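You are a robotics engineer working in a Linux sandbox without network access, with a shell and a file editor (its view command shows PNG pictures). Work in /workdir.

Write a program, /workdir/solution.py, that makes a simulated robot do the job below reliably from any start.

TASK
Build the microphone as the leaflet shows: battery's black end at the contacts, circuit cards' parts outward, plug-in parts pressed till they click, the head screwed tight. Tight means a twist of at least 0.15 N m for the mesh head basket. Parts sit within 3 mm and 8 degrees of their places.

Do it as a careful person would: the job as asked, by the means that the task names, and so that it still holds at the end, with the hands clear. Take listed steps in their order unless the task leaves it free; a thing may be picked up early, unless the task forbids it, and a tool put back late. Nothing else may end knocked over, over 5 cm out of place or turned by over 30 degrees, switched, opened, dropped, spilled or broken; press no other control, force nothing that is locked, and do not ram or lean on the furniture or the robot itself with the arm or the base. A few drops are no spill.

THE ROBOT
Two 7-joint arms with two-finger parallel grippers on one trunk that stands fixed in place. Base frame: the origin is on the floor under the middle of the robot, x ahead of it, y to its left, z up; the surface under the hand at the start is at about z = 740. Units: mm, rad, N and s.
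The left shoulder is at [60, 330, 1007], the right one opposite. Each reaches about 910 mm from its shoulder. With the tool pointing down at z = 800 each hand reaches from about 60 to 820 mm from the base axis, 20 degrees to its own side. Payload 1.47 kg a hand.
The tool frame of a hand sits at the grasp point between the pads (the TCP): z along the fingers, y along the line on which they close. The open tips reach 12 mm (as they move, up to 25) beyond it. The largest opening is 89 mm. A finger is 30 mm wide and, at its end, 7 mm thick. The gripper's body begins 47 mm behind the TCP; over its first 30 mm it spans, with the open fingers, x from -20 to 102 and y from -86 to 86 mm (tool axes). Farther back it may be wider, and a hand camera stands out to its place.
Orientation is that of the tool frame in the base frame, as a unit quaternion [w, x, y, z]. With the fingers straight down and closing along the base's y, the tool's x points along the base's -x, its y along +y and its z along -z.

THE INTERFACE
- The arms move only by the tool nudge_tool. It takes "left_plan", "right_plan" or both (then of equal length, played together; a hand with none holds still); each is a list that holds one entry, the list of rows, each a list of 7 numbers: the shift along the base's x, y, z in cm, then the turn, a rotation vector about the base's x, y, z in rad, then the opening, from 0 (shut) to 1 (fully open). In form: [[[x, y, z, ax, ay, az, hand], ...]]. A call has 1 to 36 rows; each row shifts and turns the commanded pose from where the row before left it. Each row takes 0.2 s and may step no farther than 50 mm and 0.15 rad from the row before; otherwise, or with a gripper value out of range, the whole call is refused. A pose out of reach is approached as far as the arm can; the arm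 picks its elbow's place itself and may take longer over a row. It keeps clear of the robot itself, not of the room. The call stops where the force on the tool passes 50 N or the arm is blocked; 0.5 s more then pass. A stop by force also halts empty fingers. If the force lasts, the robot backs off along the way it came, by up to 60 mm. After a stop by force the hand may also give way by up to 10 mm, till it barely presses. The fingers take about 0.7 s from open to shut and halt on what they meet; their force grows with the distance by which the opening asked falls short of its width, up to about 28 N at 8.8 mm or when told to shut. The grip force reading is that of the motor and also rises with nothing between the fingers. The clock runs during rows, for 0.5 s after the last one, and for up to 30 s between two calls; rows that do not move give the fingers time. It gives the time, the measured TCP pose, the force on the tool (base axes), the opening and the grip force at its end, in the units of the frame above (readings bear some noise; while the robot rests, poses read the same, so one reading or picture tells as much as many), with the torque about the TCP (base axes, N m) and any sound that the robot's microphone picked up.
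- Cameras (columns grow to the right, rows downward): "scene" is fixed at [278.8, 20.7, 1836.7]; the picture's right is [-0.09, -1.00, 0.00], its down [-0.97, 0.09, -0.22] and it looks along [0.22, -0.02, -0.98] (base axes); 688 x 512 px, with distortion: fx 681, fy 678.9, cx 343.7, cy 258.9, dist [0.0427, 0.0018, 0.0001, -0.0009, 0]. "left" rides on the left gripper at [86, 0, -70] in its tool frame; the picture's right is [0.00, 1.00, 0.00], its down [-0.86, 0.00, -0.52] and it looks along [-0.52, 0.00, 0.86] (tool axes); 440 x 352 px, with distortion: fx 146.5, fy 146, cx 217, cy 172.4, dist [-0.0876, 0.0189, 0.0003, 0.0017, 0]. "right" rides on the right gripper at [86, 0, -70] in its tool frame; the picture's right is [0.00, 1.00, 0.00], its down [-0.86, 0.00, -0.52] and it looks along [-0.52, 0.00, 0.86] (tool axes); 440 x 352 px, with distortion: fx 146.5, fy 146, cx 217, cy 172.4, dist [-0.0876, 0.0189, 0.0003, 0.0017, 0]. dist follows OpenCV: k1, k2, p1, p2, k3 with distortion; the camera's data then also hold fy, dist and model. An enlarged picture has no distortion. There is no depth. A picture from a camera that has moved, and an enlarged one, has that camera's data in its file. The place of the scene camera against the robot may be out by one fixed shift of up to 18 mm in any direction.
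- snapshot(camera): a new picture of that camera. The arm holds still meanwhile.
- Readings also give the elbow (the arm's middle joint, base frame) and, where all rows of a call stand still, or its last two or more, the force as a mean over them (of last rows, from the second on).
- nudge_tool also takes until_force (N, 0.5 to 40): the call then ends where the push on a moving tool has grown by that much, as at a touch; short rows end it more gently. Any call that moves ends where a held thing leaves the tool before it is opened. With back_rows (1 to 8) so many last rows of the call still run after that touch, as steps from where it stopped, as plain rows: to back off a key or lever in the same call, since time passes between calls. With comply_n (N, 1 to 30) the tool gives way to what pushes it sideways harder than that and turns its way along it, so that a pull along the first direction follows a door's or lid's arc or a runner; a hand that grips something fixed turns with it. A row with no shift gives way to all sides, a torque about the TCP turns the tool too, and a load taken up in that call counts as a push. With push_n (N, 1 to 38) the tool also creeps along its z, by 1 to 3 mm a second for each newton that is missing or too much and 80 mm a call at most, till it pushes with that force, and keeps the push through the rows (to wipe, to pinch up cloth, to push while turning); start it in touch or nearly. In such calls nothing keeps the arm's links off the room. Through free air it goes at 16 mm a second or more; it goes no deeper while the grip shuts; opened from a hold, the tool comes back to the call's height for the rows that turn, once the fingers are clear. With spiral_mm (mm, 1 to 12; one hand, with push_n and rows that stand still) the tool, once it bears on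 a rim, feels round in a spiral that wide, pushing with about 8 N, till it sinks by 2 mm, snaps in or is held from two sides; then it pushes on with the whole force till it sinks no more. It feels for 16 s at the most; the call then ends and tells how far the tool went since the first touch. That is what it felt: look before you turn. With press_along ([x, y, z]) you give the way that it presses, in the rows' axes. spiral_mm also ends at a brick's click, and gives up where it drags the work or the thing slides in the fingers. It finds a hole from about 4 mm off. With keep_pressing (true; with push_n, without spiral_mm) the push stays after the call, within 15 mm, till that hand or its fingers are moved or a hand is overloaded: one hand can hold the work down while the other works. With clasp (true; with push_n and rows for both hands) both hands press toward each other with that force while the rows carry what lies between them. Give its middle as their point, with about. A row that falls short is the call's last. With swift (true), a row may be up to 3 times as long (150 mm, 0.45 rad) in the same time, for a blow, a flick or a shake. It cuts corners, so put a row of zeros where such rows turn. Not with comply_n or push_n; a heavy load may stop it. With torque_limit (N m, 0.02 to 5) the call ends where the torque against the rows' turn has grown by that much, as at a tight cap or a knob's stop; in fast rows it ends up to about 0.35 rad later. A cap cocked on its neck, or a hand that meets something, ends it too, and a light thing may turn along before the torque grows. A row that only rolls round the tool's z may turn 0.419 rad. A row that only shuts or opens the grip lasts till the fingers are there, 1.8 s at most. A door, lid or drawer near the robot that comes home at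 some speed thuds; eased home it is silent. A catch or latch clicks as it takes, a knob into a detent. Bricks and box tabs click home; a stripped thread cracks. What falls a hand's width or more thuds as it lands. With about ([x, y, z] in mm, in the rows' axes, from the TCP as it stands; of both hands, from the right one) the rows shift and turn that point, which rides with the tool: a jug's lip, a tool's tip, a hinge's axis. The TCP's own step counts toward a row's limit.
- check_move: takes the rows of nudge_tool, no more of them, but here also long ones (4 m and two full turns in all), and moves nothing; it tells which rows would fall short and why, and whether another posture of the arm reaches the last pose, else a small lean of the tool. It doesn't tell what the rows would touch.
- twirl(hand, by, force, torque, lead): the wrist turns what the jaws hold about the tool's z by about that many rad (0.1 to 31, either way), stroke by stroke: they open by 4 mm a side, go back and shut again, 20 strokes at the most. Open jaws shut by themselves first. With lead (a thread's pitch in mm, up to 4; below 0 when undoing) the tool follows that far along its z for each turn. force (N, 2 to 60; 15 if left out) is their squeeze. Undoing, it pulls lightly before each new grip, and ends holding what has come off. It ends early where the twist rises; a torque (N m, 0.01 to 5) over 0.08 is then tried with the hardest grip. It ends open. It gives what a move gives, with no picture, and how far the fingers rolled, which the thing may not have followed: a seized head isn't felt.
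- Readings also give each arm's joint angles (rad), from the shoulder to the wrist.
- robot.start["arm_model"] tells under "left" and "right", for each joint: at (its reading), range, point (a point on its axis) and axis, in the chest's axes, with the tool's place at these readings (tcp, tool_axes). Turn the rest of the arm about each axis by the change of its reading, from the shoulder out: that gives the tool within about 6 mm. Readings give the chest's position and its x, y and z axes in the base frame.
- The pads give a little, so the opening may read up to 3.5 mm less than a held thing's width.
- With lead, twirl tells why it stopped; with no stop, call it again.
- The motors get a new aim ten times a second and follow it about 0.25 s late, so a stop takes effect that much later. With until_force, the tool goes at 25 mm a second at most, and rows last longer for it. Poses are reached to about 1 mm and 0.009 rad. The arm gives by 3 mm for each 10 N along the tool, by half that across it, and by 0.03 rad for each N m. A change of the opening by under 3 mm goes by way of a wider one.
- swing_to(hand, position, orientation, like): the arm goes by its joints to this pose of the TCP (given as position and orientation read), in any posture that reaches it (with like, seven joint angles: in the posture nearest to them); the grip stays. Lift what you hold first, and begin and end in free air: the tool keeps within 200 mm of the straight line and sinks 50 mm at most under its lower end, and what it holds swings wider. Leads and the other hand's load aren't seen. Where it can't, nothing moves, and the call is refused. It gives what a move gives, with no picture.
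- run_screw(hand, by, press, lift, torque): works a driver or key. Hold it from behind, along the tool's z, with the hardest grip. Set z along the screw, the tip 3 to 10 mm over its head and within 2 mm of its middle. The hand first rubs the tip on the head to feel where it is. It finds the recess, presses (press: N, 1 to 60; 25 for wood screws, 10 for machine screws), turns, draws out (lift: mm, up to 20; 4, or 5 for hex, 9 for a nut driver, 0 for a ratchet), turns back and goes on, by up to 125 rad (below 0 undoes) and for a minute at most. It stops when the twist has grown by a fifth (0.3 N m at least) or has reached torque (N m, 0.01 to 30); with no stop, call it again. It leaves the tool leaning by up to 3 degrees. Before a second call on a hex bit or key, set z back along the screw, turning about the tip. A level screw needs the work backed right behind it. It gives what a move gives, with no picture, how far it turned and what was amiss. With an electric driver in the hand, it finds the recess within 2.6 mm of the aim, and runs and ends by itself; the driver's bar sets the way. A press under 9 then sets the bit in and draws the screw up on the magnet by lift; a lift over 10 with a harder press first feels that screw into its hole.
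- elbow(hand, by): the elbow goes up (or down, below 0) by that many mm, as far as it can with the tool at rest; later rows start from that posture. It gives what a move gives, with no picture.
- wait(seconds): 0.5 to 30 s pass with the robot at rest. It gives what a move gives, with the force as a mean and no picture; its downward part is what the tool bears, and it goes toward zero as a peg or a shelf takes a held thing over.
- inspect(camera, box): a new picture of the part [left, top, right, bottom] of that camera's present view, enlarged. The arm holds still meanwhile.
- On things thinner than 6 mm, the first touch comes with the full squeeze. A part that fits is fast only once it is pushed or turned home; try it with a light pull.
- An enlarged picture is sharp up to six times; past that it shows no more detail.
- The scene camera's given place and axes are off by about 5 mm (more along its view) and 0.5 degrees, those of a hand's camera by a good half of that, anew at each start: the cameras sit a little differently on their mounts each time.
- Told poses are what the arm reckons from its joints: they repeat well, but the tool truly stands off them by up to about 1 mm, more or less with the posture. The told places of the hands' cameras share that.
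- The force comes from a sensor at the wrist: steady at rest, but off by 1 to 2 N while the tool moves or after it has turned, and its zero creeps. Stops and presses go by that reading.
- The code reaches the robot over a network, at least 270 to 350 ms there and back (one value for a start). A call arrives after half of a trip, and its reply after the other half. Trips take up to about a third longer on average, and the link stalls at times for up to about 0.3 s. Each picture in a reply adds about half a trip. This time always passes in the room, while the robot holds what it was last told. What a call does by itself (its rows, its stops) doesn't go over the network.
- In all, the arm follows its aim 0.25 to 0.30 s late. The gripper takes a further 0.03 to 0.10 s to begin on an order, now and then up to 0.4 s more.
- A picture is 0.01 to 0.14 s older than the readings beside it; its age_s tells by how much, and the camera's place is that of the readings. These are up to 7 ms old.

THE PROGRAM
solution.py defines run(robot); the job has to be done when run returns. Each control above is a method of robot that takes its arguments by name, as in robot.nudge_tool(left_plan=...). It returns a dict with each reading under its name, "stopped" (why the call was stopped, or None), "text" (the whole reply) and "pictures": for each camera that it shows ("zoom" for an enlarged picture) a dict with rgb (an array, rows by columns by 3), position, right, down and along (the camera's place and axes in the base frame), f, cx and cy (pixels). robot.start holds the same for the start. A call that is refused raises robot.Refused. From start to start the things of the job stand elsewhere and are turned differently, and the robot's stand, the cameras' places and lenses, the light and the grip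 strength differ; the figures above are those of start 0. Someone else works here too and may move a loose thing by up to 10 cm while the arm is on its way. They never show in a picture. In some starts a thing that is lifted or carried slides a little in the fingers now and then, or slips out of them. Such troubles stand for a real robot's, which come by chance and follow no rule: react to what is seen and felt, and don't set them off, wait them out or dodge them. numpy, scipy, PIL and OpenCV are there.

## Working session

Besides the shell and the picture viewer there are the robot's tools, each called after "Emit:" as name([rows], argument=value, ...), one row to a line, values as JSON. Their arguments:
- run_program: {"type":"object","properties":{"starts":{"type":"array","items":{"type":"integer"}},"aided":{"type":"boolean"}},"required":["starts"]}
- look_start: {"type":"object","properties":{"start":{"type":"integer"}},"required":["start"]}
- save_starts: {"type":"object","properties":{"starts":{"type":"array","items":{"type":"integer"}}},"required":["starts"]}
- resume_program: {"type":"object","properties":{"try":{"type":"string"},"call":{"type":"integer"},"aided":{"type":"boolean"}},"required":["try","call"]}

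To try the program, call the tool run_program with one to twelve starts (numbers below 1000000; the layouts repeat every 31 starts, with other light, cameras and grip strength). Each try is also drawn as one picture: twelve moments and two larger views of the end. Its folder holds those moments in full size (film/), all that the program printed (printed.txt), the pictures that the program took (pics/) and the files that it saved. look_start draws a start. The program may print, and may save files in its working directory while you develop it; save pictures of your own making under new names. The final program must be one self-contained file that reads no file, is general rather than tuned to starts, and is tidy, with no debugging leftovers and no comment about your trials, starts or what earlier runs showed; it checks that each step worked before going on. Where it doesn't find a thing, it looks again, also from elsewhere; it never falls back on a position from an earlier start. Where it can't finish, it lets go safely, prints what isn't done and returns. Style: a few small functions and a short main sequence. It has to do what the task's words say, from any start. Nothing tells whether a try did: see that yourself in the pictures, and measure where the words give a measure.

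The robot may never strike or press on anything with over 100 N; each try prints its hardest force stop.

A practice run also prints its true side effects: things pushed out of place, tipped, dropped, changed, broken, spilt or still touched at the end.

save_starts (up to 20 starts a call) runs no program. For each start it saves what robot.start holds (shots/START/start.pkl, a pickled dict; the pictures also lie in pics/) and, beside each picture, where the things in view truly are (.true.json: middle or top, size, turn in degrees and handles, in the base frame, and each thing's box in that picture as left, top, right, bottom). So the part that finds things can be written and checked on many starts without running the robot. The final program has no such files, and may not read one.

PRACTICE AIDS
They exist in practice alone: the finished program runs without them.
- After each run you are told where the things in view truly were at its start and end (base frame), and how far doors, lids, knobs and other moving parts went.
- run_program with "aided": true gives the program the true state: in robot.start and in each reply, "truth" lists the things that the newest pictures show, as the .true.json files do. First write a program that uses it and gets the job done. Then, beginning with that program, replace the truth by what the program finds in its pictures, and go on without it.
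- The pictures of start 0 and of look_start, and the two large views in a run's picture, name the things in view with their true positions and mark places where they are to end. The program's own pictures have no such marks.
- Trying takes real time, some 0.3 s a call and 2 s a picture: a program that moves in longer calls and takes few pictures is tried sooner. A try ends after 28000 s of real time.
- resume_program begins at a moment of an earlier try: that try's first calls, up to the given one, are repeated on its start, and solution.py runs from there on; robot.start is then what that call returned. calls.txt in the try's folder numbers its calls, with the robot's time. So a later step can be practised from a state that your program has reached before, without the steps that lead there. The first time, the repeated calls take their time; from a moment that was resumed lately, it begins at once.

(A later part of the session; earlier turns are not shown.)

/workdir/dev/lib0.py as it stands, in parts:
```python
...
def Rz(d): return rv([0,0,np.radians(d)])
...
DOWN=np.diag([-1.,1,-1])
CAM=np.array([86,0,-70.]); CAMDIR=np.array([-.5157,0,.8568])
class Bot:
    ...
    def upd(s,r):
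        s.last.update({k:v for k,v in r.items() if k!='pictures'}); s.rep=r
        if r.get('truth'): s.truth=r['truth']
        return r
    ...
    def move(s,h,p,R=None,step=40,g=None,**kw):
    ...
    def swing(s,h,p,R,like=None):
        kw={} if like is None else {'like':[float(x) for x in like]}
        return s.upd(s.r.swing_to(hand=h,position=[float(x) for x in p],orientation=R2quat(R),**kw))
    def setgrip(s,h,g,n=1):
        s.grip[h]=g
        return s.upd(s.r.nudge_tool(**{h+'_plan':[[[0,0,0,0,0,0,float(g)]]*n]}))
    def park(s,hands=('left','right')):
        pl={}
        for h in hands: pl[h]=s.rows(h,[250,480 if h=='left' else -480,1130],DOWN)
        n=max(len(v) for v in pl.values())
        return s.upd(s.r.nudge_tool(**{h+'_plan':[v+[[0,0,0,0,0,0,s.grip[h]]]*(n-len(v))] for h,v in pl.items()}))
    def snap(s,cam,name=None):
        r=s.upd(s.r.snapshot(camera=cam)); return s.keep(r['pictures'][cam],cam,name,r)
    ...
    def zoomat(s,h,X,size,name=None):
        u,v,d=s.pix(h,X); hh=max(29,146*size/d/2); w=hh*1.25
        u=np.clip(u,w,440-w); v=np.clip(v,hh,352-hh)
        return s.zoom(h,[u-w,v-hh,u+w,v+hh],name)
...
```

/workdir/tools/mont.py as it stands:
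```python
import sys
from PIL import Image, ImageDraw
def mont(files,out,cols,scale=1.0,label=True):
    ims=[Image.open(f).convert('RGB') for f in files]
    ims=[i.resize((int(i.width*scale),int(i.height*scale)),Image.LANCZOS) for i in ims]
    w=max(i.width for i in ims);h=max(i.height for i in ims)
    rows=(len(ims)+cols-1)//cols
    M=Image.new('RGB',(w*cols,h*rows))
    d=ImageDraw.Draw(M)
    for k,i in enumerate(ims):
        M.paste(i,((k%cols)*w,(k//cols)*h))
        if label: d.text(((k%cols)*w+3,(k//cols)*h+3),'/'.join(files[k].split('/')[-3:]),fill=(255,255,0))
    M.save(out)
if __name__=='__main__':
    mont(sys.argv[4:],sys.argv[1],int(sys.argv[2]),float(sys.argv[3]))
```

Emit:
run_program(starts=[4,0], aided=true)

```text
start 4: the program ran to its end; ended at 196 s after 156 calls; force stops 0; side effects: none; picture: runs/004_start4/film.png
truly, at the start (base frame, mm): microphone desk base middle [550.0, -60.0, 768.0], turned -90.0 degrees; rubber damping ring middle [681.0, 29.0, 756.0], turned -124.0 degrees; preamp circuit card middle [631.0, 200.0, 780.0], turned -90.0 degrees; preamp circuit card middle [631.0, 275.0, 780.0], turned -90.0 degrees; microphone body tube middle [389.0, 312.0, 785.0], turned -124.0 degrees; brass trim ring middle [535.0, -245.0, 765.0], turned -90.0 degrees; nine volt battery middle [576.0, 158.0, 758.0], turned -166.0 degrees; microphone frame middle [343.0, 207.0, 796.0], turned -172.0 degrees; capsule deck middle [384.0, 79.0, 758.0], turned -15.0 degrees; capsule saddle middle [643.0, 316.0, 761.0], turned 25.0 degrees; microphone capsule middle [680.0, 205.0, 754.0], turned 137.0 degrees; mesh head basket middle [452.0, -258.0, 785.0], turned -107.0 degrees; battery cover middle [426.0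, 167.0, 760.0], turned 129.0 degrees; gain knob middle [331.0, -155.0, 749.0], turned 116.0 degrees; mute button cap middle [532.0, -448.0, 756.0], turned 123.0 degrees; pop filter middle [595.0, -380.0, 850.0], turned -90.0 degrees
truly, at the end (base frame, mm): microphone desk base middle [550.0, -60.0, 768.0], turned -90.0 degrees; rubber damping ring middle [681.0, 29.0, 756.0], turned -124.0 degrees; preamp circuit card middle [631.0, 200.0, 780.0], turned -90.0 degrees; preamp circuit card middle [631.0, 275.0, 780.0], turned -90.0 degrees; microphone body tube middle [389.0, 312.0, 785.0], turned -124.0 degrees; brass trim ring middle [535.0, -245.0, 765.0], turned -90.0 degrees; nine volt battery middle [576.0, 158.0, 758.0], turned -166.0 degrees; microphone frame middle [343.0, 207.0, 796.0], turned -172.0 degrees; capsule deck middle [384.0, 79.0, 758.0], turned -15.0 degrees; capsule saddle middle [643.0, 316.0, 761.0], turned 25.0 degrees; microphone capsule middle [680.0, 205.0, 754.0], turned 137.0 degrees; mesh head basket middle [452.0, -258.0, 785.0], turned -107.0 degrees; battery cover middle [426.0, 167.0, 760.0], turned 129.0 degrees; gain knob middle [331.0, -155.0, 749.0], turned 116.0 degrees; mute button cap middle [532.0, -448.0, 756.0], turned 123.0 degrees; pop filter middle [595.0, -380.0, 850.0], turned -90.0 degrees
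] 3.0
  short right [ 558.07  -60.   1129.8 ] [ 537.2  -88.8 1129.2] 1.2
  short right [ 561.1 -245.  1000.6] [ 561.  -242.9 1000.6] 0.6
0 {'name': 'microphone desk base', 'centre': [550.0, -60.0, 768.0], 'size': [200.0, 170.0, 39.0], 'yaw': -90.0, 'tilt': 0, 'foot_top_z': [749.0, 788.0]}
1 {'name': 'rubber damping ring', 'centre': [681.0, 29.0, 756.0], 'size': [44.0, 42.0, 13.0], 'yaw': -124.0, 'tilt': 0, 'foot_top_z': [749.0, 762.0]}
2 {'name': 'preamp circuit card', 'centre': [631.0, 200.0, 780.0], 'size': [28.0, 8.0, 62.0], 'yaw': -90.0, 'tilt': 2, 'foot_top_z': [749.0, 811.0]}
3 {'name': 'preamp circuit card', 'centre': [631.0, 275.0, 780.0], 'size': [28.0, 8.0, 62.0], 'yaw': -90.0, 'tilt': 2, 'foot_top_z': [749.0, 811.0]}
4 {'name': 'microphone body tube', 'centre': [389.0, 312.0, 785.0], 'size': [48.0, 47.0, 72.0], 'yaw': -124.0, 'tilt': 0, 'foot_top_z': [749.0, 821.0]}
5 {'name': 'brass trim ring', 'centre': [535.0, -245.0, 765.0], 'size': [52.0, 51.0, 8.0], 'yaw': -90.0, 'tilt': 0, 'foot_top_z': [761.0, 769.0]}
6 {'name': 'nine volt battery', 'centre': [576.0, 158.0, 758.0], 'size': [26.0, 49.0, 17.0], 'yaw': -166.0, 'tilt': 0, 'foot_top_z': [749.0, 766.0]}
7 {'name': 'microphone frame', 'centre': [343.0, 207.0, 796.0], 'size': [48.0, 48.0, 112.0], 'yaw': -172.0, 'tilt': 0, 'foot_top_z': [740.0, 852.0]}
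8 {'name': 'capsule deck', 'centre': [384.0, 79.0, 758.0], 'size': [52.0, 52.0, 19.0], 'yaw': -15.0, 'tilt': 0, 'foot_top_z': [749.0, 768.0]}
9 {'name': 'capsule saddle', 'centre': [643.0, 316.0, 761.0], 'size': [18.0, 13.0, 25.0], 'yaw': 25.0, 'tilt': 0, 'foot_top_z': [749.0, 774.0]}
10 {'name': 'microphone capsule', 'centre': [680.0, 205.0, 754.0], 'size': [30.0, 10.0, 40.0], 'yaw': 137.0, 'tilt': 90, 'foot_top_z': [749.0, 759.0]}
11 {'name': 'mesh head basket', 'centre': [452.0, -258.0, 785.0], 'size': [52.0, 51.0, 73.0], 'yaw': -107.0, 'tilt': 0, 'foot_top_z': [749.0, 822.0]}
12 {'name': 'battery cover', 'centre': [426.0, 167.0, 760.0], 'size': [41.0, 64.0, 22.0], 'yaw': 129.0, 'tilt': 0, 'foot_top_z': [749.0, 771.0]}
13 {'name': 'gain knob', 'centre': [331.0, -155.0, 749.0], 'size': [26.0, 26.0, 18.0], 'yaw': 116.0, 'tilt': 0, 'foot_top_z': [740.0, 758.0]}
14 {'name': 'mute button cap', 'centre': [532.0, -448.0, 756.0], 'size': [18.0, 18.0, 15.0], 'yaw': 123.0, 'tilt': 0, 'foot_top_z': [749.0, 764.0]}
15 {'name': 'pop filter', 'centre': [595.0, -380.0, 850.0], 'size': [90.0, 14.0, 198.0], 'yaw': -90.0, 'tilt': 0, 'foot_top_z': [751.0, 949.0]}

start 0: the program ran to its end; ended at 185 s after 153 calls; force stops 0; side effects: none; picture: runs/004_start0/film.png
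truly, at the start (base frame, mm): microphone desk base middle [500.0, -10.0, 768.0], turned -90.0 degrees; rubber damping ring middle [308.0, 77.0, 754.0], turned 61.0 degrees; preamp circuit card middle [581.0, 250.0, 780.0], turned -90.0 degrees; preamp circuit card middle [581.0, 325.0, 780.0], turned -90.0 degrees; microphone body tube middle [644.0, 73.0, 785.0], turned -28.0 degrees; brass trim ring middle [485.0, -195.0, 765.0], turned -90.0 degrees; nine volt battery middle [343.0, 239.0, 758.0], turned -82.0 degrees; microphone frame middle [473.0, 184.0, 771.0], turned -78.0 degrees; capsule deck middle [504.0, 329.0, 758.0], turned -23.0 degrees; capsule saddle middle [643.0, 302.0, 761.0], turned 135.0 degrees; microphone capsule middle [349.0, 0.0, 754.0], turned -88.0 degrees; mesh head basket middle [625.0, -208.0, 785.0], turned 132.0 degrees; battery cover middle [308.0, 369.0, 759.0], turned -52.0 degrees; gain knob middle [386.0, 154.0, 758.0], turned -176.0 degrees; mute button cap middle [297.0, 0.0, 747.0], turned -103.0 degrees; pop filter middle [545.0, -330.0, 850.0], turned -90.0 degrees
truly, at the end (base frame, mm): microphone desk base middle [500.0, -10.0, 768.0], turned -90.0 degrees; rubber damping ring middle [308.0, 77.0, 754.0], turned 61.0 degrees; preamp circuit card middle [581.0, 250.0, 780.0], turned -90.0 degrees; preamp circuit card middle [581.0, 325.0, 780.0], turned -90.0 degrees; microphone body tube middle [644.0, 73.0, 785.0], turned -28.0 degrees; brass trim ring middle [485.0, -195.0, 765.0], turned -90.0 degrees; nine volt battery middle [343.0, 239.0, 758.0], turned -82.0 degrees; microphone frame middle [473.0, 184.0, 771.0], turned -78.0 degrees; capsule deck middle [504.0, 329.0, 758.0], turned -23.0 degrees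; capsule saddle middle [643.0, 302.0, 761.0], turned 135.0 degrees; microphone capsule middle [349.0, 0.0, 754.0], turned -88.0 degrees; mesh head basket middle [625.0, -208.0, 785.0], turned 132.0 degrees; battery cover middle [308.0, 369.0, 759.0], turned -52.0 degrees; gain knob middle [386.0, 154.0, 758.0], turned -176.0 degrees; mute button cap middle [297.0, 0.0, 747.0], turned -103.0 degrees; pop filter middle [545.0, -330.0, 850.0], turned -90.0 degrees
05.2 878.2] 3.8
  short left [671.17  73.   878.96] [657.2 102.9 878.6] 3.8
  short right [ 652.17 -208.    999.9 ] [ 644.9 -207.3  999.5] 1.3
0 {'name': 'microphone desk base', 'centre': [500.0, -10.0, 768.0], 'size': [200.0, 170.0, 39.0], 'yaw': -90.0, 'tilt': 0, 'foot_top_z': [749.0, 788.0]}
1 {'name': 'rubber damping ring', 'centre': [308.0, 77.0, 754.0], 'size': [44.0, 42.0, 13.0], 'yaw': 61.0, 'tilt': 20, 'foot_top_z': [737.0, 770.0]}
2 {'name': 'preamp circuit card', 'centre': [581.0, 250.0, 780.0], 'size': [28.0, 8.0, 62.0], 'yaw': -90.0, 'tilt': 2, 'foot_top_z': [749.0, 811.0]}
3 {'name': 'preamp circuit card', 'centre': [581.0, 325.0, 780.0], 'size': [28.0, 8.0, 62.0], 'yaw': -90.0, 'tilt': 2, 'foot_top_z': [749.0, 811.0]}
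4 {'name': 'microphone body tube', 'centre': [644.0, 73.0, 785.0], 'size': [48.0, 47.0, 72.0], 'yaw': -28.0, 'tilt': 0, 'foot_top_z': [749.0, 821.0]}
5 {'name': 'brass trim ring', 'centre': [485.0, -195.0, 765.0], 'size': [52.0, 51.0, 8.0], 'yaw': -90.0, 'tilt': 0, 'foot_top_z': [761.0, 769.0]}
6 {'name': 'nine volt battery', 'centre': [343.0, 239.0, 758.0], 'size': [26.0, 49.0, 17.0], 'yaw': -82.0, 'tilt': 0, 'foot_top_z': [749.0, 766.0]}
7 {'name': 'microphone frame', 'centre': [473.0, 184.0, 771.0], 'size': [48.0, 48.0, 112.0], 'yaw': -78.0, 'tilt': 93, 'foot_top_z': [740.0, 802.0]}
8 {'name': 'capsule deck', 'centre': [504.0, 329.0, 758.0], 'size': [52.0, 52.0, 19.0], 'yaw': -23.0, 'tilt': 0, 'foot_top_z': [749.0, 768.0]}
9 {'name': 'capsule saddle', 'centre': [643.0, 302.0, 761.0], 'size': [18.0, 13.0, 25.0], 'yaw': 135.0, 'tilt': 0, 'foot_top_z': [749.0, 774.0]}
10 {'name': 'microphone capsule', 'centre': [349.0, 0.0, 754.0], 'size': [30.0, 10.0, 40.0], 'yaw': -88.0, 'tilt': 90, 'foot_top_z': [749.0, 759.0]}
11 {'name': 'mesh head basket', 'centre': [625.0, -208.0, 785.0], 'size': [52.0, 51.0, 73.0], 'yaw': 132.0, 'tilt': 0, 'foot_top_z': [749.0, 822.0]}
12 {'name': 'battery cover', 'centre': [308.0, 369.0, 759.0], 'size': [41.0, 64.0, 22.0], 'yaw': -52.0, 'tilt': 12, 'foot_top_z': [740.0, 777.0]}
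13 {'name': 'gain knob', 'centre': [386.0, 154.0, 758.0], 'size': [26.0, 26.0, 18.0], 'yaw': -176.0, 'tilt': 0, 'foot_top_z': [749.0, 767.0]}
14 {'name': 'mute button cap', 'centre': [297.0, 0.0, 747.0], 'size': [18.0, 18.0, 15.0], 'yaw': -103.0, 'tilt': 0, 'foot_top_z': [740.0, 755.0]}
15 {'name': 'pop filter', 'centre': [545.0, -330.0, 850.0], 'size': [90.0, 14.0, 198.0], 'yaw': -90.0, 'tilt': 0, 'foot_top_z': [751.0, 949.0]}
```

```bash
cd /workdir; ls runs; ls runs/*start4; cat runs/*start4/printed.txt | cut -c1-150
```

```text
002_start1
003_start1
004_start0
004_start4
calls.txt
film
film.png
h00_0.pkl
h00_0.png
h00_1.pkl
h00_1.png
h01_0.pkl
h01_0.png
h01_1.pkl
h01_1.png
h02_0.pkl
h02_0.png
h02_1.pkl
h02_1.png
h03_0.pkl
h03_0.png
h03_1.pkl
h03_1.png
h04_0.pkl
h04_0.png
h04_1.pkl
h04_1.png
h05_0.pkl
h05_0.png
h05_1.pkl
h05_1.png
h06_0.pkl
h06_0.png
h06_1.pkl
h06_1.png
h07_0.pkl
h07_0.png
h07_1.pkl
h07_1.png
h08_0.pkl
h08_0.png
h08_1.pkl
h08_1.png
h09_0.pkl
h09_0.png
h09_1.pkl
h09_1.png
h10_0.pkl
h10_0.png
h10_1.pkl
h10_1.png
h11_0.pkl
h11_0.png
h11_1.pkl
h11_1.png
h12_0.pkl
h12_0.png
h12_1.pkl
h12_1.png
h13_0.pkl
h13_0.png
h13_1.pkl
h13_1.png
h14_0.pkl
h14_0.png
h14_1.pkl
h14_1.png
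h15_0.pkl
h15_0.png
h15_1.pkl
h15_1.png
pics
printed.txt
s00.pkl
s00.png
s01.pkl
s01.png
s02.pkl
s02.png
s03.pkl
s03.png
s04.pkl
s04.png
s05.pkl
s05.png
s06.pkl
s06.png
s07.pkl
s07.png
s08.pkl
s08.png
s09.pkl
s09.png
s10.pkl
s10.png
s11.pkl
s11.png
s12.pkl
s12.png
s13.pkl
s13.png
s14.pkl
s14.png
s15.pkl
s15.png
sc.pkl
sc.png
solution.py
  short left [ 705.52   29.   1129.6 ] [ 573.4  158.8 1129.3] 5.1
  short left [705.52  29.   865.  ] [ 596.8  136.2 1079.4] 4.4
  short left [704.16 205.   865.  ] [695.4 215.3 864.4] 2.9
  short left [704.16 205.   865.  ] [695.1 214.5 864.8] 3.0
  short right [ 558.07  -60.   1129.8 ] [ 537.2  -88.8 1129.2] 1.2
  short right [ 561.1 -245.  1000.6] [ 561.  -242.9 1000.6] 0.6
0 {'name': 'microphone desk base', 'centre': [550.0, -60.0, 768.0], 'size': [200.0, 170.0, 39.0], 'yaw': -90.0, 'tilt': 0, 'foot_top_z': [749.0, 788.0
1 {'name': 'rubber damping ring', 'centre': [681.0, 29.0, 756.0], 'size': [44.0, 42.0, 13.0], 'yaw': -124.0, 'tilt': 0, 'foot_top_z': [749.0, 762.0]}
2 {'name': 'preamp circuit card', 'centre': [631.0, 200.0, 780.0], 'size': [28.0, 8.0, 62.0], 'yaw': -90.0, 'tilt': 2, 'foot_top_z': [749.0, 811.0]}
3 {'name': 'preamp circuit card', 'centre': [631.0, 275.0, 780.0], 'size': [28.0, 8.0, 62.0], 'yaw': -90.0, 'tilt': 2, 'foot_top_z': [749.0, 811.0]}
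4 {'name': 'microphone body tube', 'centre': [389.0, 312.0, 785.0], 'size': [48.0, 47.0, 72.0], 'yaw': -124.0, 'tilt': 0, 'foot_top_z': [749.0, 821.0]
5 {'name': 'brass trim ring', 'centre': [535.0, -245.0, 765.0], 'size': [52.0, 51.0, 8.0], 'yaw': -90.0, 'tilt': 0, 'foot_top_z': [761.0, 769.0]}
6 {'name': 'nine volt battery', 'centre': [576.0, 158.0, 758.0], 'size': [26.0, 49.0, 17.0], 'yaw': -166.0, 'tilt': 0, 'foot_top_z': [749.0, 766.0]}
7 {'name': 'microphone frame', 'centre': [343.0, 207.0, 796.0], 'size': [48.0, 48.0, 112.0], 'yaw': -172.0, 'tilt': 0, 'foot_top_z': [740.0, 852.0]}
8 {'name': 'capsule deck', 'centre': [384.0, 79.0, 758.0], 'size': [52.0, 52.0, 19.0], 'yaw': -15.0, 'tilt': 0, 'foot_top_z': [749.0, 768.0]}
9 {'name': 'capsule saddle', 'centre': [643.0, 316.0, 761.0], 'size': [18.0, 13.0, 25.0], 'yaw': 25.0, 'tilt': 0, 'foot_top_z': [749.0, 774.0]}
10 {'name': 'microphone capsule', 'centre': [680.0, 205.0, 754.0], 'size': [30.0, 10.0, 40.0], 'yaw': 137.0, 'tilt': 90, 'foot_top_z': [749.0, 759.0]}
11 {'name': 'mesh head basket', 'centre': [452.0, -258.0, 785.0], 'size': [52.0, 51.0, 73.0], 'yaw': -107.0, 'tilt': 0, 'foot_top_z': [749.0, 822.0]}
12 {'name': 'battery cover', 'centre': [426.0, 167.0, 760.0], 'size': [41.0, 64.0, 22.0], 'yaw': 129.0, 'tilt': 0, 'foot_top_z': [749.0, 771.0]}
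13 {'name': 'gain knob', 'centre': [331.0, -155.0, 749.0], 'size': [26.0, 26.0, 18.0], 'yaw': 116.0, 'tilt': 0, 'foot_top_z': [740.0, 758.0]}
14 {'name': 'mute button cap', 'centre': [532.0, -448.0, 756.0], 'size': [18.0, 18.0, 15.0], 'yaw': 123.0, 'tilt': 0, 'foot_top_z': [749.0, 764.0]}
15 {'name': 'pop filter', 'centre': [595.0, -380.0, 850.0], 'size': [90.0, 14.0, 198.0], 'yaw': -90.0, 'tilt': 0, 'foot_top_z': [751.0, 949.0]}
```

```bash
cd /workdir; R=runs/004_start4; python3 -c "
from PIL import Image
print(Image.open('$R/h03_0.png').size)"; python3 tools/mont.py view/a.png 4 0.9 $(for k in 03 04 05 06 07 08; do echo $R/h${k}_0.png $R/h${k}_1.png; done); python3 tools/mont.py view/b.png 4 0.9 $(for k in 09 11 12 13 14 15; do echo $R/h${k}_0.png $R/h${k}_1.png; done)
```

```text
(440, 351)
```

View /workdir/view/a.png

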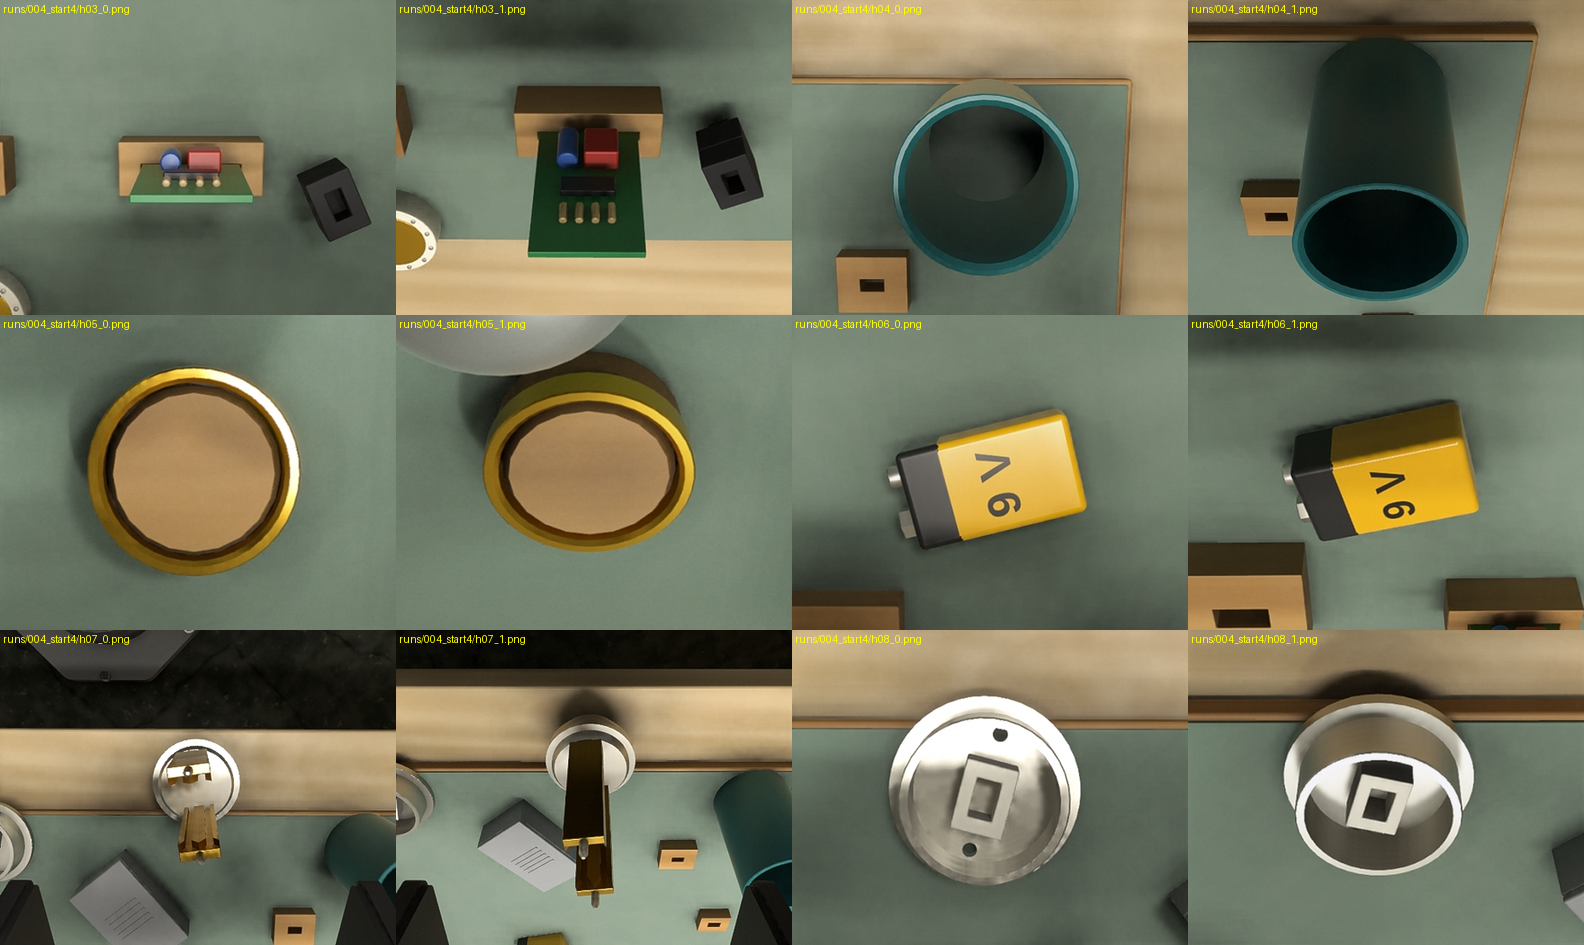

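View /workdir/view/b.png

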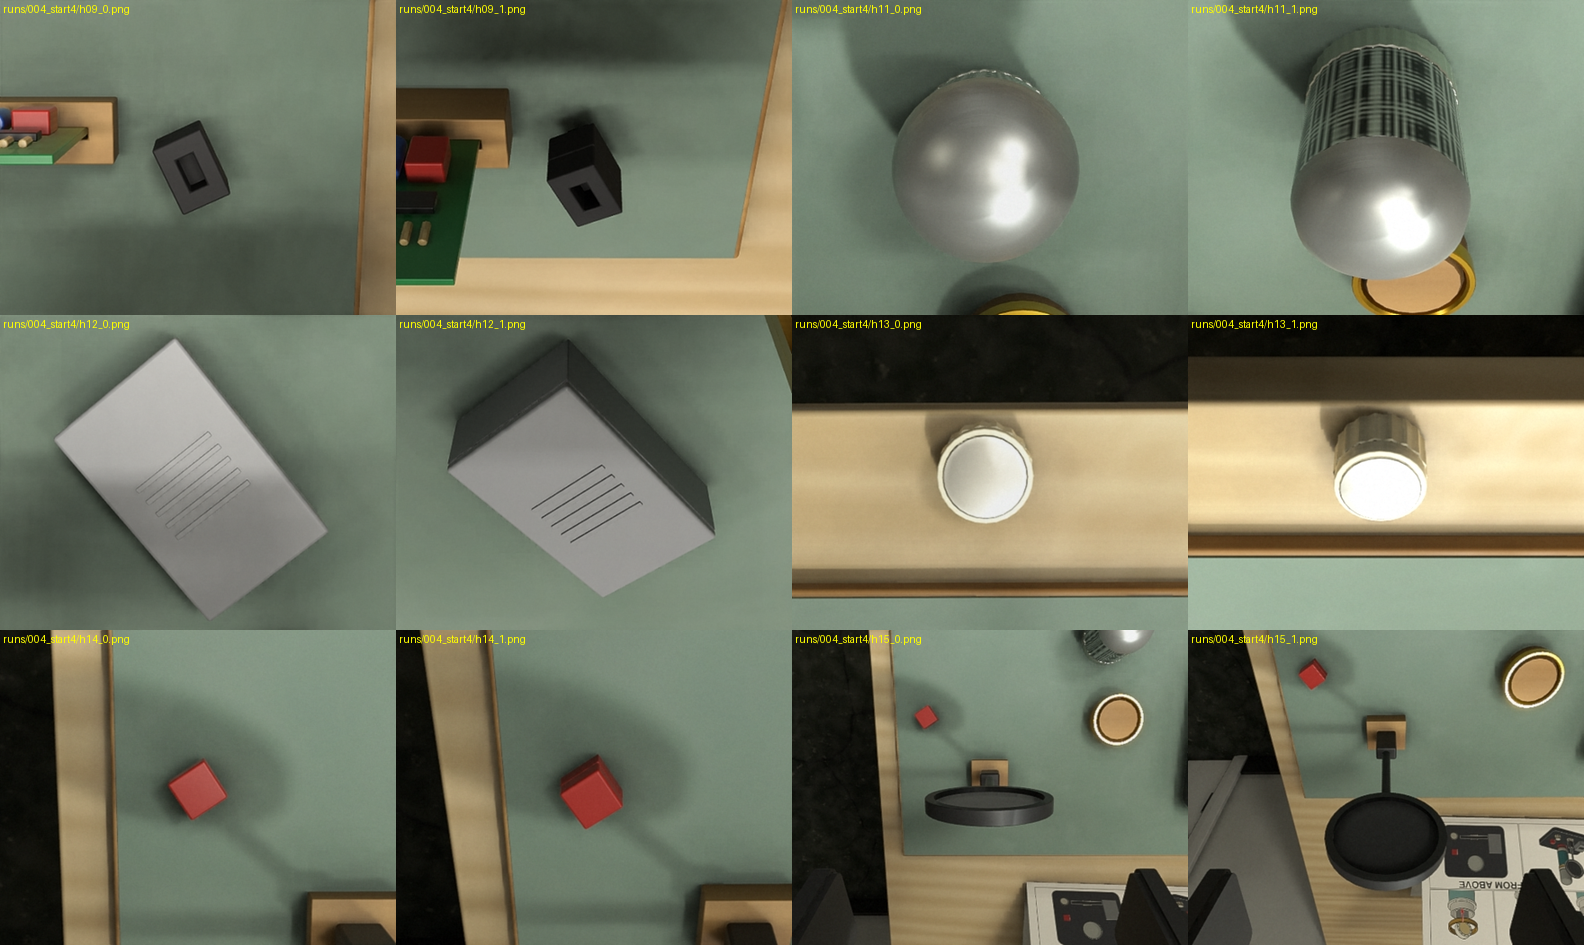

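```bash
cd /workdir; R=runs/004_start0; python3 tools/mont.py view/a.png 4 0.9 $(for k in 00 01 07 10; do echo $R/h${k}_0.png $R/h${k}_1.png; done) runs/004_start4/h10_0.png runs/004_start4/h10_1.png $R/h08_0.png $R/h09_1.png
```

```text
(no output)
```

View /workdir/view/a.png

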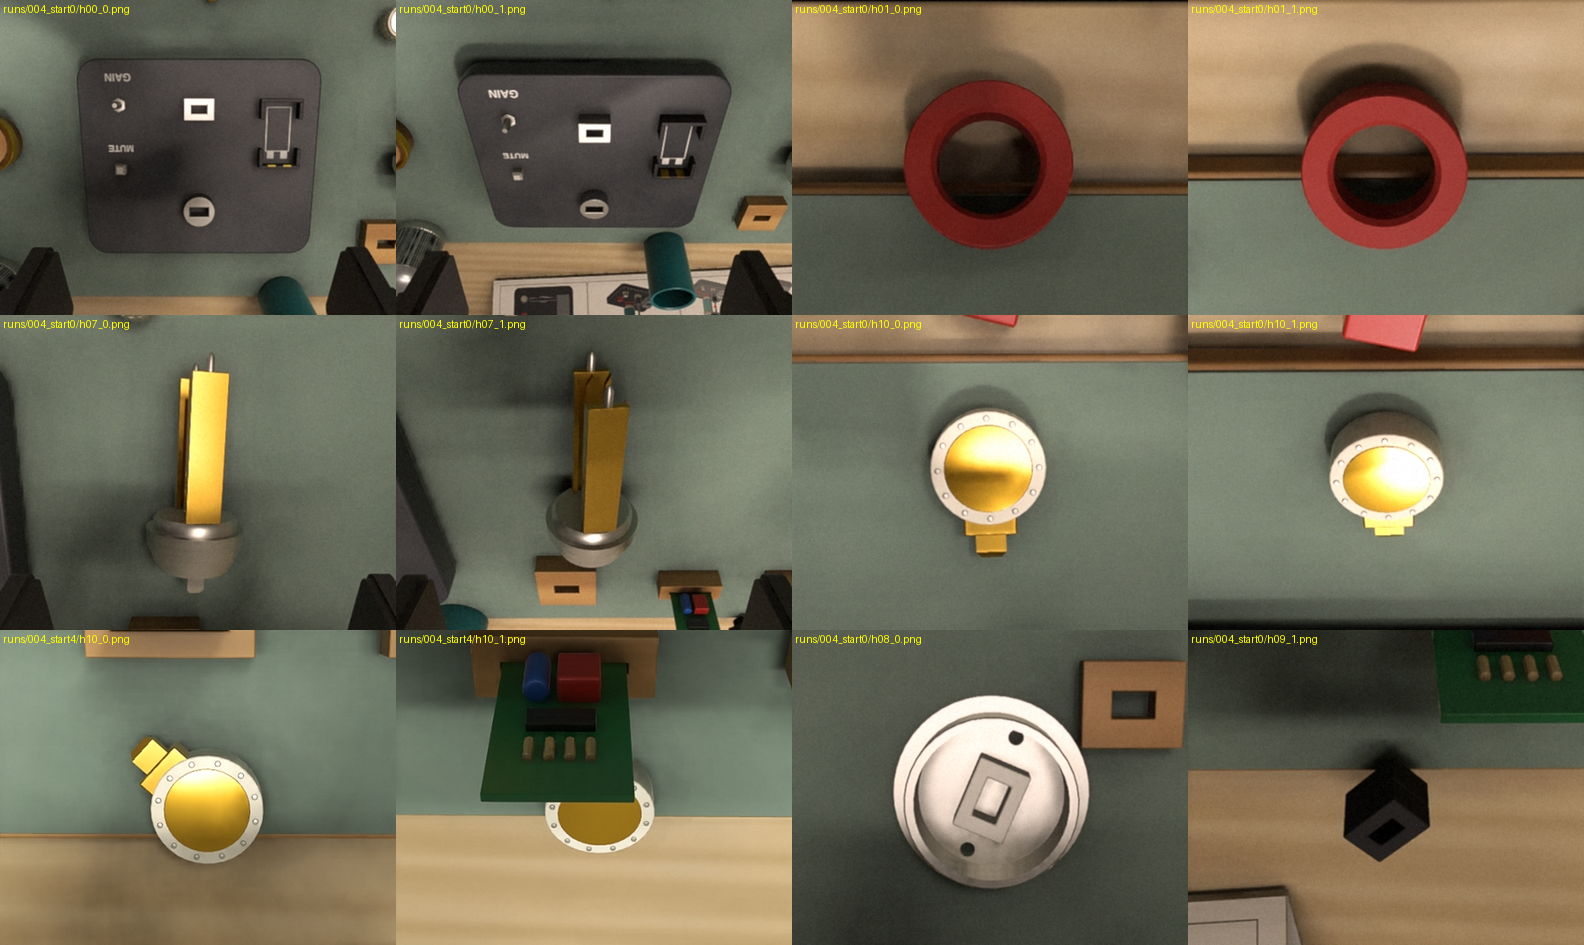

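```bash
cd /workdir; cat > dev/grip.py <<'E'
import os,sys
def camR(look,up):
    # tool orientation whose camera looks along `look`, the camera's side of the hand toward `up`
    look=np.array(look,float); look/=np.linalg.norm(look); u=np.array(up,float); u-=look*(u@look); u/=np.linalg.norm(u)
    A=np.c_[look,u,np.cross(look,u)]; uc=np.array([.8568,0,.5157]); B=np.c_[CAMDIR,uc,np.cross(CAMDIR,uc)]
    return A@B.T
def run(robot):
    t=time.time(); a=np.random.rand(1000,1000); a@a; print(os.cpu_count(),os.getcwd(),time.time()-t)
    b=Bot(robot); b.park()
    P=np.array([420,130,1000.])
    b.move('left',P,DOWN)
    R=camR([0,1,0],[0,0,-1]); C=P+[0,-330,40]
    print(b.swing('right',C-R@CAM,R)['text'])
    b.snap('right','g_full'); b.snap('scene','g_scene')
    b.zoomat('right',P+[0,0,60],330,'g_side_all')
    b.zoomat('right',P+[0,0,20],130,'g_side_1')
    b.move('left',P,Rz(90)@DOWN)
    b.zoomat('right',P+[0,0,60],330,'g_front_all')
    for g in [1,.8,.6,.4,.2,.1,0]:
        r=b.setgrip('left',g); print(g,r['left_opening'],r['left_finger_force'],r['left_position'])
        b.zoomat('right',P+[0,0,20],150,f'g_front_{int(g*10)}')
        b.snap('left',f'g_own_{int(g*10)}')
    b.move('left',P,DOWN)
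    b.zoomat('right',P+[0,0,20],130,'g_side_0')
    # how the rows add up
    for k in range(4):
        r=b.upd(robot.nudge_tool(left_plan=[[[.03,0,0,0,0,0,0]]])); print(r['left_position'],r['left_orientation'])
    for k in range(3):
        r=b.upd(robot.nudge_tool(left_plan=[[[0,0,0,0,0,0,0]]])); print(r['left_position'],r['left_orientation'])
    print(robot.check_move(left_plan=[[[50,0,0,0,0,0,0]]]))
E
cat dev/lib0.py dev/grip.py > solution.py
```

```text
(no output)
```

Emit:
run_program(starts=[4])

```text
start 4: the program ran to its end; ended at 48 s after 40 calls; force stops 0; side effects: none; picture: runs/005_start4/film.png
truly, at the start (base frame, mm): microphone desk base middle [550.0, -60.0, 768.0], turned -90.0 degrees; rubber damping ring middle [681.0, 29.0, 756.0], turned -124.0 degrees; preamp circuit card middle [631.0, 200.0, 780.0], turned -90.0 degrees; preamp circuit card middle [631.0, 275.0, 780.0], turned -90.0 degrees; microphone body tube middle [389.0, 312.0, 785.0], turned -124.0 degrees; brass trim ring middle [535.0, -245.0, 765.0], turned -90.0 degrees; nine volt battery middle [576.0, 158.0, 758.0], turned -166.0 degrees; microphone frame middle [343.0, 207.0, 796.0], turned -172.0 degrees; capsule deck middle [384.0, 79.0, 758.0], turned -15.0 degrees; capsule saddle middle [643.0, 316.0, 761.0], turned 25.0 degrees; microphone capsule middle [680.0, 205.0, 754.0], turned 137.0 degrees; mesh head basket middle [452.0, -258.0, 785.0], turned -107.0 degrees; battery cover middle [426.0, 167.0, 760.0], turned 129.0 degrees; gain knob middle [331.0, -155.0, 749.0], turned 116.0 degrees; mute button cap middle [532.0, -448.0, 756.0], turned 123.0 degrees; pop filter middle [595.0, -380.0, 850.0], turned -90.0 degrees
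truly, at the end (base frame, mm): microphone desk base middle [550.0, -60.0, 768.0], turned -90.0 degrees; rubber damping ring middle [681.0, 29.0, 756.0], turned -124.0 degrees; preamp circuit card middle [631.0, 200.0, 780.0], turned -90.0 degrees; preamp circuit card middle [631.0, 275.0, 780.0], turned -90.0 degrees; microphone body tube middle [389.0, 312.0, 785.0], turned -124.0 degrees; nine volt battery middle [576.0, 158.0, 758.0], turned -166.0 degrees; microphone frame middle [343.0, 207.0, 796.0], turned -172.0 degrees; capsule deck middle [384.0, 79.0, 758.0], turned -15.0 degrees; capsule saddle middle [643.0, 316.0, 761.0], turned 25.0 degrees; microphone capsule middle [680.0, 205.0, 754.0], turned 137.0 degrees; mesh head basket middle [452.0, -258.0, 785.0], turned -107.0 degrees; battery cover middle [426.0, 167.0, 760.0], turned 129.0 degrees; gain knob middle [331.0, -155.0, 749.0], turned 116.0 degrees; pop filter middle [595.0, -380.0, 850.0], turned -90.0 degrees; microphone kit board middle [530.0, -60.0, 754.0], turned -90.0 degrees
2 /workdir/runs/005_start4 0.036226749420166016
t: 11.3
left_position: [421.0, 129.9, 1000.6]
left_orientation: [-0.001, 0.001, 1.0, 0.003]
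left_wrist_force: [0.0, -0.1, -0.1]
left_wrist_torque: [0.02, 0.0, 0.0]
left_opening: 88.8
left_finger_force: 0.1
left_joint angles: [1.442, -0.323, -0.834, 2.157, -0.255, 1.222, -2.419]
left_elbow: [91.2, 394.1, 1296.1]
right_position: [420.4, -95.3, 1077.7]
right_orientation: [-0.348, 0.616, -0.615, -0.349]
right_wrist_force: [-0.6, -3.9, 0.6]
right_wrist_torque: [0.21, -0.04, -0.05]
right_opening: 88.8
right_finger_force: 0.0
right_joint angles: [-0.023, -0.356, 0.124, 2.356, 1.141, 1.297, 1.225]
right_elbow: [6.9, -322.2, 1300.2]
chest position: [0.0, 0.0, 1007.1]
chest axes: [[1.0, 0.0, 0.0], [0.0, 1.0, 0.0], [0.0, 0.0, 1.0]]
1 88.8 0.1 [419.1, 129.6, 1001.2]
0.8 70.8 0.1 [419.1, 129.6, 1001.2]
0.6 52.9 0.0 [419.1, 129.6, 1001.2]
0.4 36.1 0.0 [419.1, 129.6, 1001.2]
0.2 17.9 0.0 [419.1, 129.6, 1001.2]
0.1 9.7 0.1 [419.1, 129.7, 1001.2]
0 0.0 18.0 [419.1, 129.6, 1001.2]
[420.8, 130.0, 999.3] [0.001, -0.003, 1.0, 0.001]
[420.8, 130.0, 999.3] [0.001, -0.003, 1.0, 0.001]
[420.8, 130.0, 999.3] [0.001, -0.003, 1.0, 0.001]
[422.1, 129.6, 999.6] [0.001, -0.003, 1.0, 0.001]
[422.1, 129.6, 999.6] [0.001, -0.003, 1.0, 0.001]
[422.1, 129.6, 999.6] [0.001, -0.003, 1.0, 0.001]
[422.1, 129.6, 999.6] [0.001, -0.003, 1.0, 0.001]
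{'stopped': None, 'text': 'left hand would fall short: row 1 (row 1: the arm is stretched; short by 213.0 mm and 0.0 rad; no clear posture reaches the last pose from here)', 'left hand would fall short': 'row 1 (row 1: the arm is stretched; short by 213.0 mm and 0.0 rad; no clear posture reaches the last pose from here)', 'pictures': {}}
```

```bash
cd /workdir; R=$(ls -d runs/* | tail -1); echo $R; cat $R/printed.txt | cut -c1-400; python3 tools/mont.py view/a.png 4 0.9 $R/g_{full,side_all,front_all,side_1,side_0,front_10,front_6,front_2,front_0,own_10,own_4,own_0}.png
```

```text
runs/005_start4
2 /workdir/runs/005_start4 0.036226749420166016
t: 11.3
left_position: [421.0, 129.9, 1000.6]
left_orientation: [-0.001, 0.001, 1.0, 0.003]
left_wrist_force: [0.0, -0.1, -0.1]
left_wrist_torque: [0.02, 0.0, 0.0]
left_opening: 88.8
left_finger_force: 0.1
left_joint angles: [1.442, -0.323, -0.834, 2.157, -0.255, 1.222, -2.419]
left_elbow: [91.2, 394.1, 1296.1]
right_position: [420.4, -95.3, 1077.7]
right_orientation: [-0.348, 0.616, -0.615, -0.349]
right_wrist_force: [-0.6, -3.9, 0.6]
right_wrist_torque: [0.21, -0.04, -0.05]
right_opening: 88.8
right_finger_force: 0.0
right_joint angles: [-0.023, -0.356, 0.124, 2.356, 1.141, 1.297, 1.225]
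right_elbow: [6.9, -322.2, 1300.2]
chest position: [0.0, 0.0, 1007.1]
chest axes: [[1.0, 0.0, 0.0], [0.0, 1.0, 0.0], [0.0, 0.0, 1.0]]
1 88.8 0.1 [419.1, 129.6, 1001.2]
0.8 70.8 0.1 [419.1, 129.6, 1001.2]
0.6 52.9 0.0 [419.1, 129.6, 1001.2]
0.4 36.1 0.0 [419.1, 129.6, 1001.2]
0.2 17.9 0.0 [419.1, 129.6, 1001.2]
0.1 9.7 0.1 [419.1, 129.7, 1001.2]
0 0.0 18.0 [419.1, 129.6, 1001.2]
[420.8, 130.0, 999.3] [0.001, -0.003, 1.0, 0.001]
[420.8, 130.0, 999.3] [0.001, -0.003, 1.0, 0.001]
[420.8, 130.0, 999.3] [0.001, -0.003, 1.0, 0.001]
[422.1, 129.6, 999.6] [0.001, -0.003, 1.0, 0.001]
[422.1, 129.6, 999.6] [0.001, -0.003, 1.0, 0.001]
[422.1, 129.6, 999.6] [0.001, -0.003, 1.0, 0.001]
[422.1, 129.6, 999.6] [0.001, -0.003, 1.0, 0.001]
{'stopped': None, 'text': 'left hand would fall short: row 1 (row 1: the arm is stretched; short by 213.0 mm and 0.0 rad; no clear posture reaches the last pose from here)', 'left hand would fall short': 'row 1 (row 1: the arm is stretched; short by 213.0 mm and 0.0 rad; no clear posture reaches the last pose from here)', 'pictures': {}}
```

View /workdir/view/a.png

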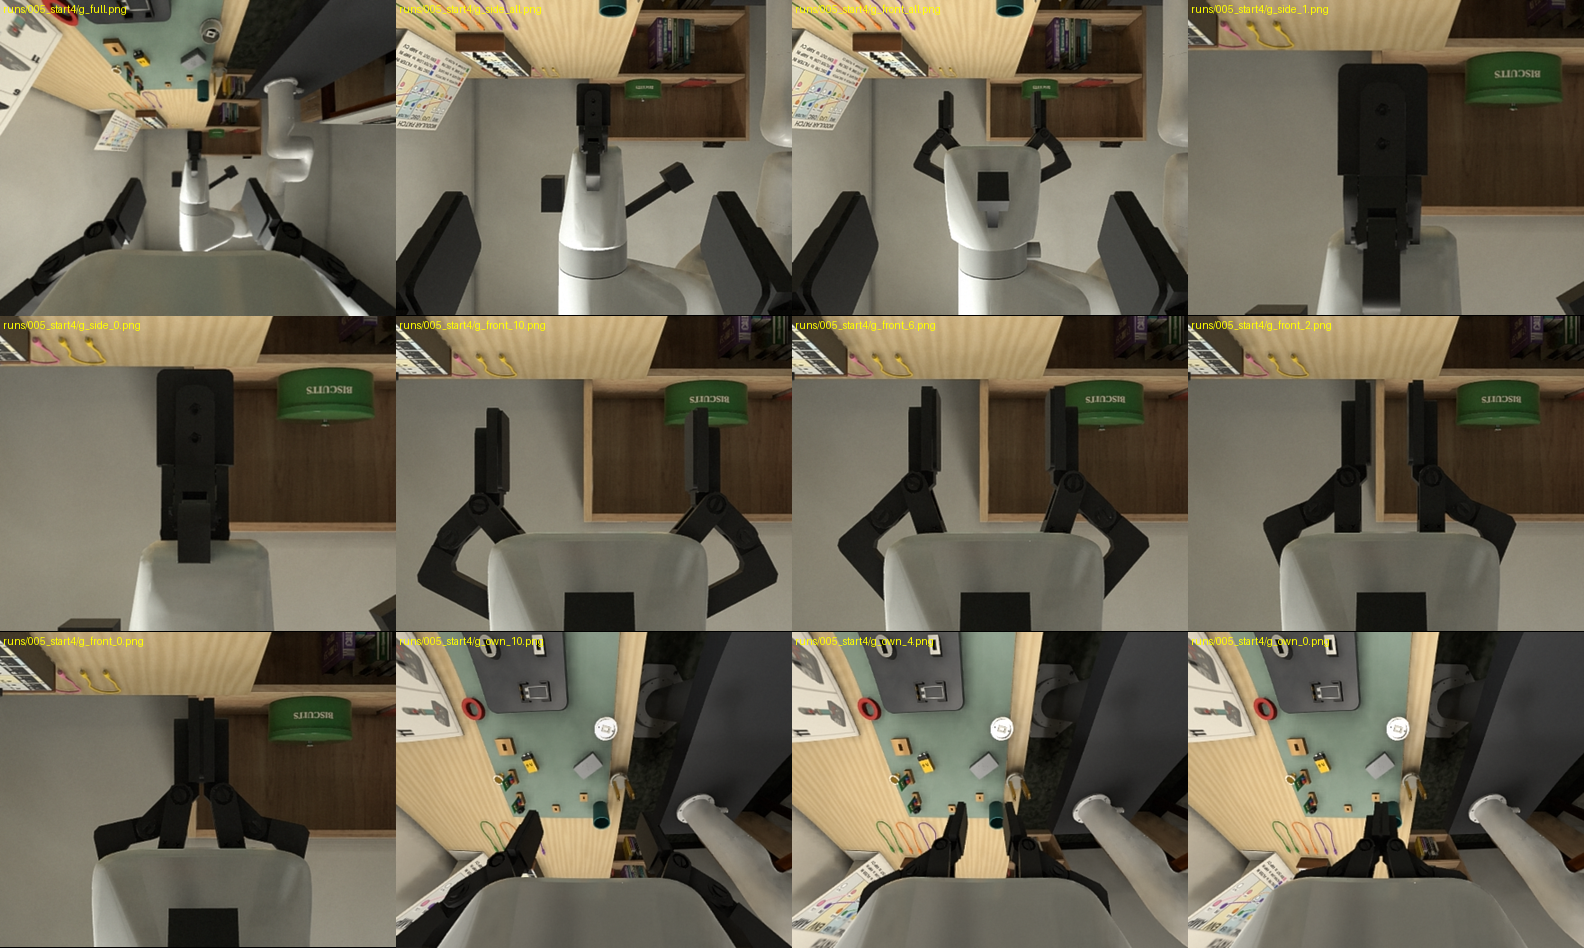

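```bash
cd /workdir; cat > tools/rect.py <<'E'
import numpy as np, pickle, cv2
from PIL import Image
from scipy.spatial.transform import Rotation as Rot
def quat2R(q): return Rot.from_quat([q[1],q[2],q[3],q[0]]).as_matrix()
def load(n):
    d=pickle.load(open(n+'.pkl','rb')); d['rgb']=np.array(Image.open(n+'.png').convert('RGB')); return d
def proj(p,X):
    v=X-p['position']; z=v@p['along']; x=v@p['right']/z; y=v@p['down']/z
    if 'dist' in p:
        k=p['dist']; r2=x*x+y*y; f=1+k[0]*r2+k[1]*r2*r2
        x,y=x*f+2*k[2]*x*y+k[3]*(r2+2*x*x),y*f+k[2]*(r2+2*y*y)+2*k[3]*x*y
    return p['cx']+p['f']*x,p['cy']+p.get('fy',p['f'])*y
def rect(p,O,ex,ey,xr,yr,s=4,grid=10,gamma=1):
    xs=np.arange(xr[0],xr[1],1/s); ys=np.arange(yr[1],yr[0],-1/s)
    X=np.array(O)+xs[None,:,None]*np.array(ex)+ys[:,None,None]*np.array(ey)
    u,v=proj(p,X)
    im=cv2.remap(p['rgb'],u.astype('f4'),v.astype('f4'),cv2.INTER_CUBIC)
    im=(255*(im/255)**gamma).astype('u1'); ov=im.copy()
    for x in np.arange(np.ceil(xr[0]/grid)*grid,xr[1],grid):
        c=int(round((x-xr[0])*s)); cv2.line(ov,(c,0),(c,im.shape[0]),(0,255,255) if x else (255,0,255),1)
    for y in np.arange(np.ceil(yr[0]/grid)*grid,yr[1],grid):
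        c=int(round((yr[1]-y)*s)); cv2.line(ov,(0,c),(im.shape[1],c),(0,255,255) if y else (255,0,255),1)
    im=cv2.addWeighted(im,.7,ov,.3,0)
    for x in np.arange(np.ceil(xr[0]/grid)*grid,xr[1],grid): cv2.putText(im,f'{x:.0f}',(int((x-xr[0])*s)-8,10),0,.33,(255,255,0))
    for y in np.arange(np.ceil(yr[0]/grid)*grid,yr[1],grid): cv2.putText(im,f'{y:.0f}',(0,int((yr[1]-y)*s)+4),0,.33,(255,255,0))
    return im
def tile(ims,cols,out):
    w=max(i.shape[1] for i in ims); h=max(i.shape[0] for i in ims); rows=(len(ims)+cols-1)//cols
    M=np.zeros((h*rows,w*cols,3),'u1')
    for k,i in enumerate(ims): M[k//cols*h:k//cols*h+i.shape[0],k%cols*w:k%cols*w+i.shape[1]]=i
    Image.fromarray(M).save(out)
E
cat > /tmp/a.py <<'E'
import sys; sys.path.insert(0,'tools')
from rect import *
R='runs/005_start4/'
ims=[]
for n,ax,xr,yr,s,g in [('g_side_all',0,(-100,130),(-220,40),2.2,20),('g_front_all',1,(-110,110),(-220,40),2.2,20),('g_side_0',0,(-50,50),(-75,35),5,10),('g_front_10',1,(-10,95),(-75,35),5,10),('g_front_6',1,(-10,95),(-75,35),5,10),('g_front_2',1,(-10,95),(-75,35),5,10)]:
    p=load(R+n); T=quat2R(p['read']['left_orientation']); O=p['read']['left_position']
    ims.append(rect(p,O,T[:,ax],T[:,2],xr,yr,s,g,.6))
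tile(ims,3,'view/a.png')
E
python3 /tmp/a.py
```

```text
(no output)
```

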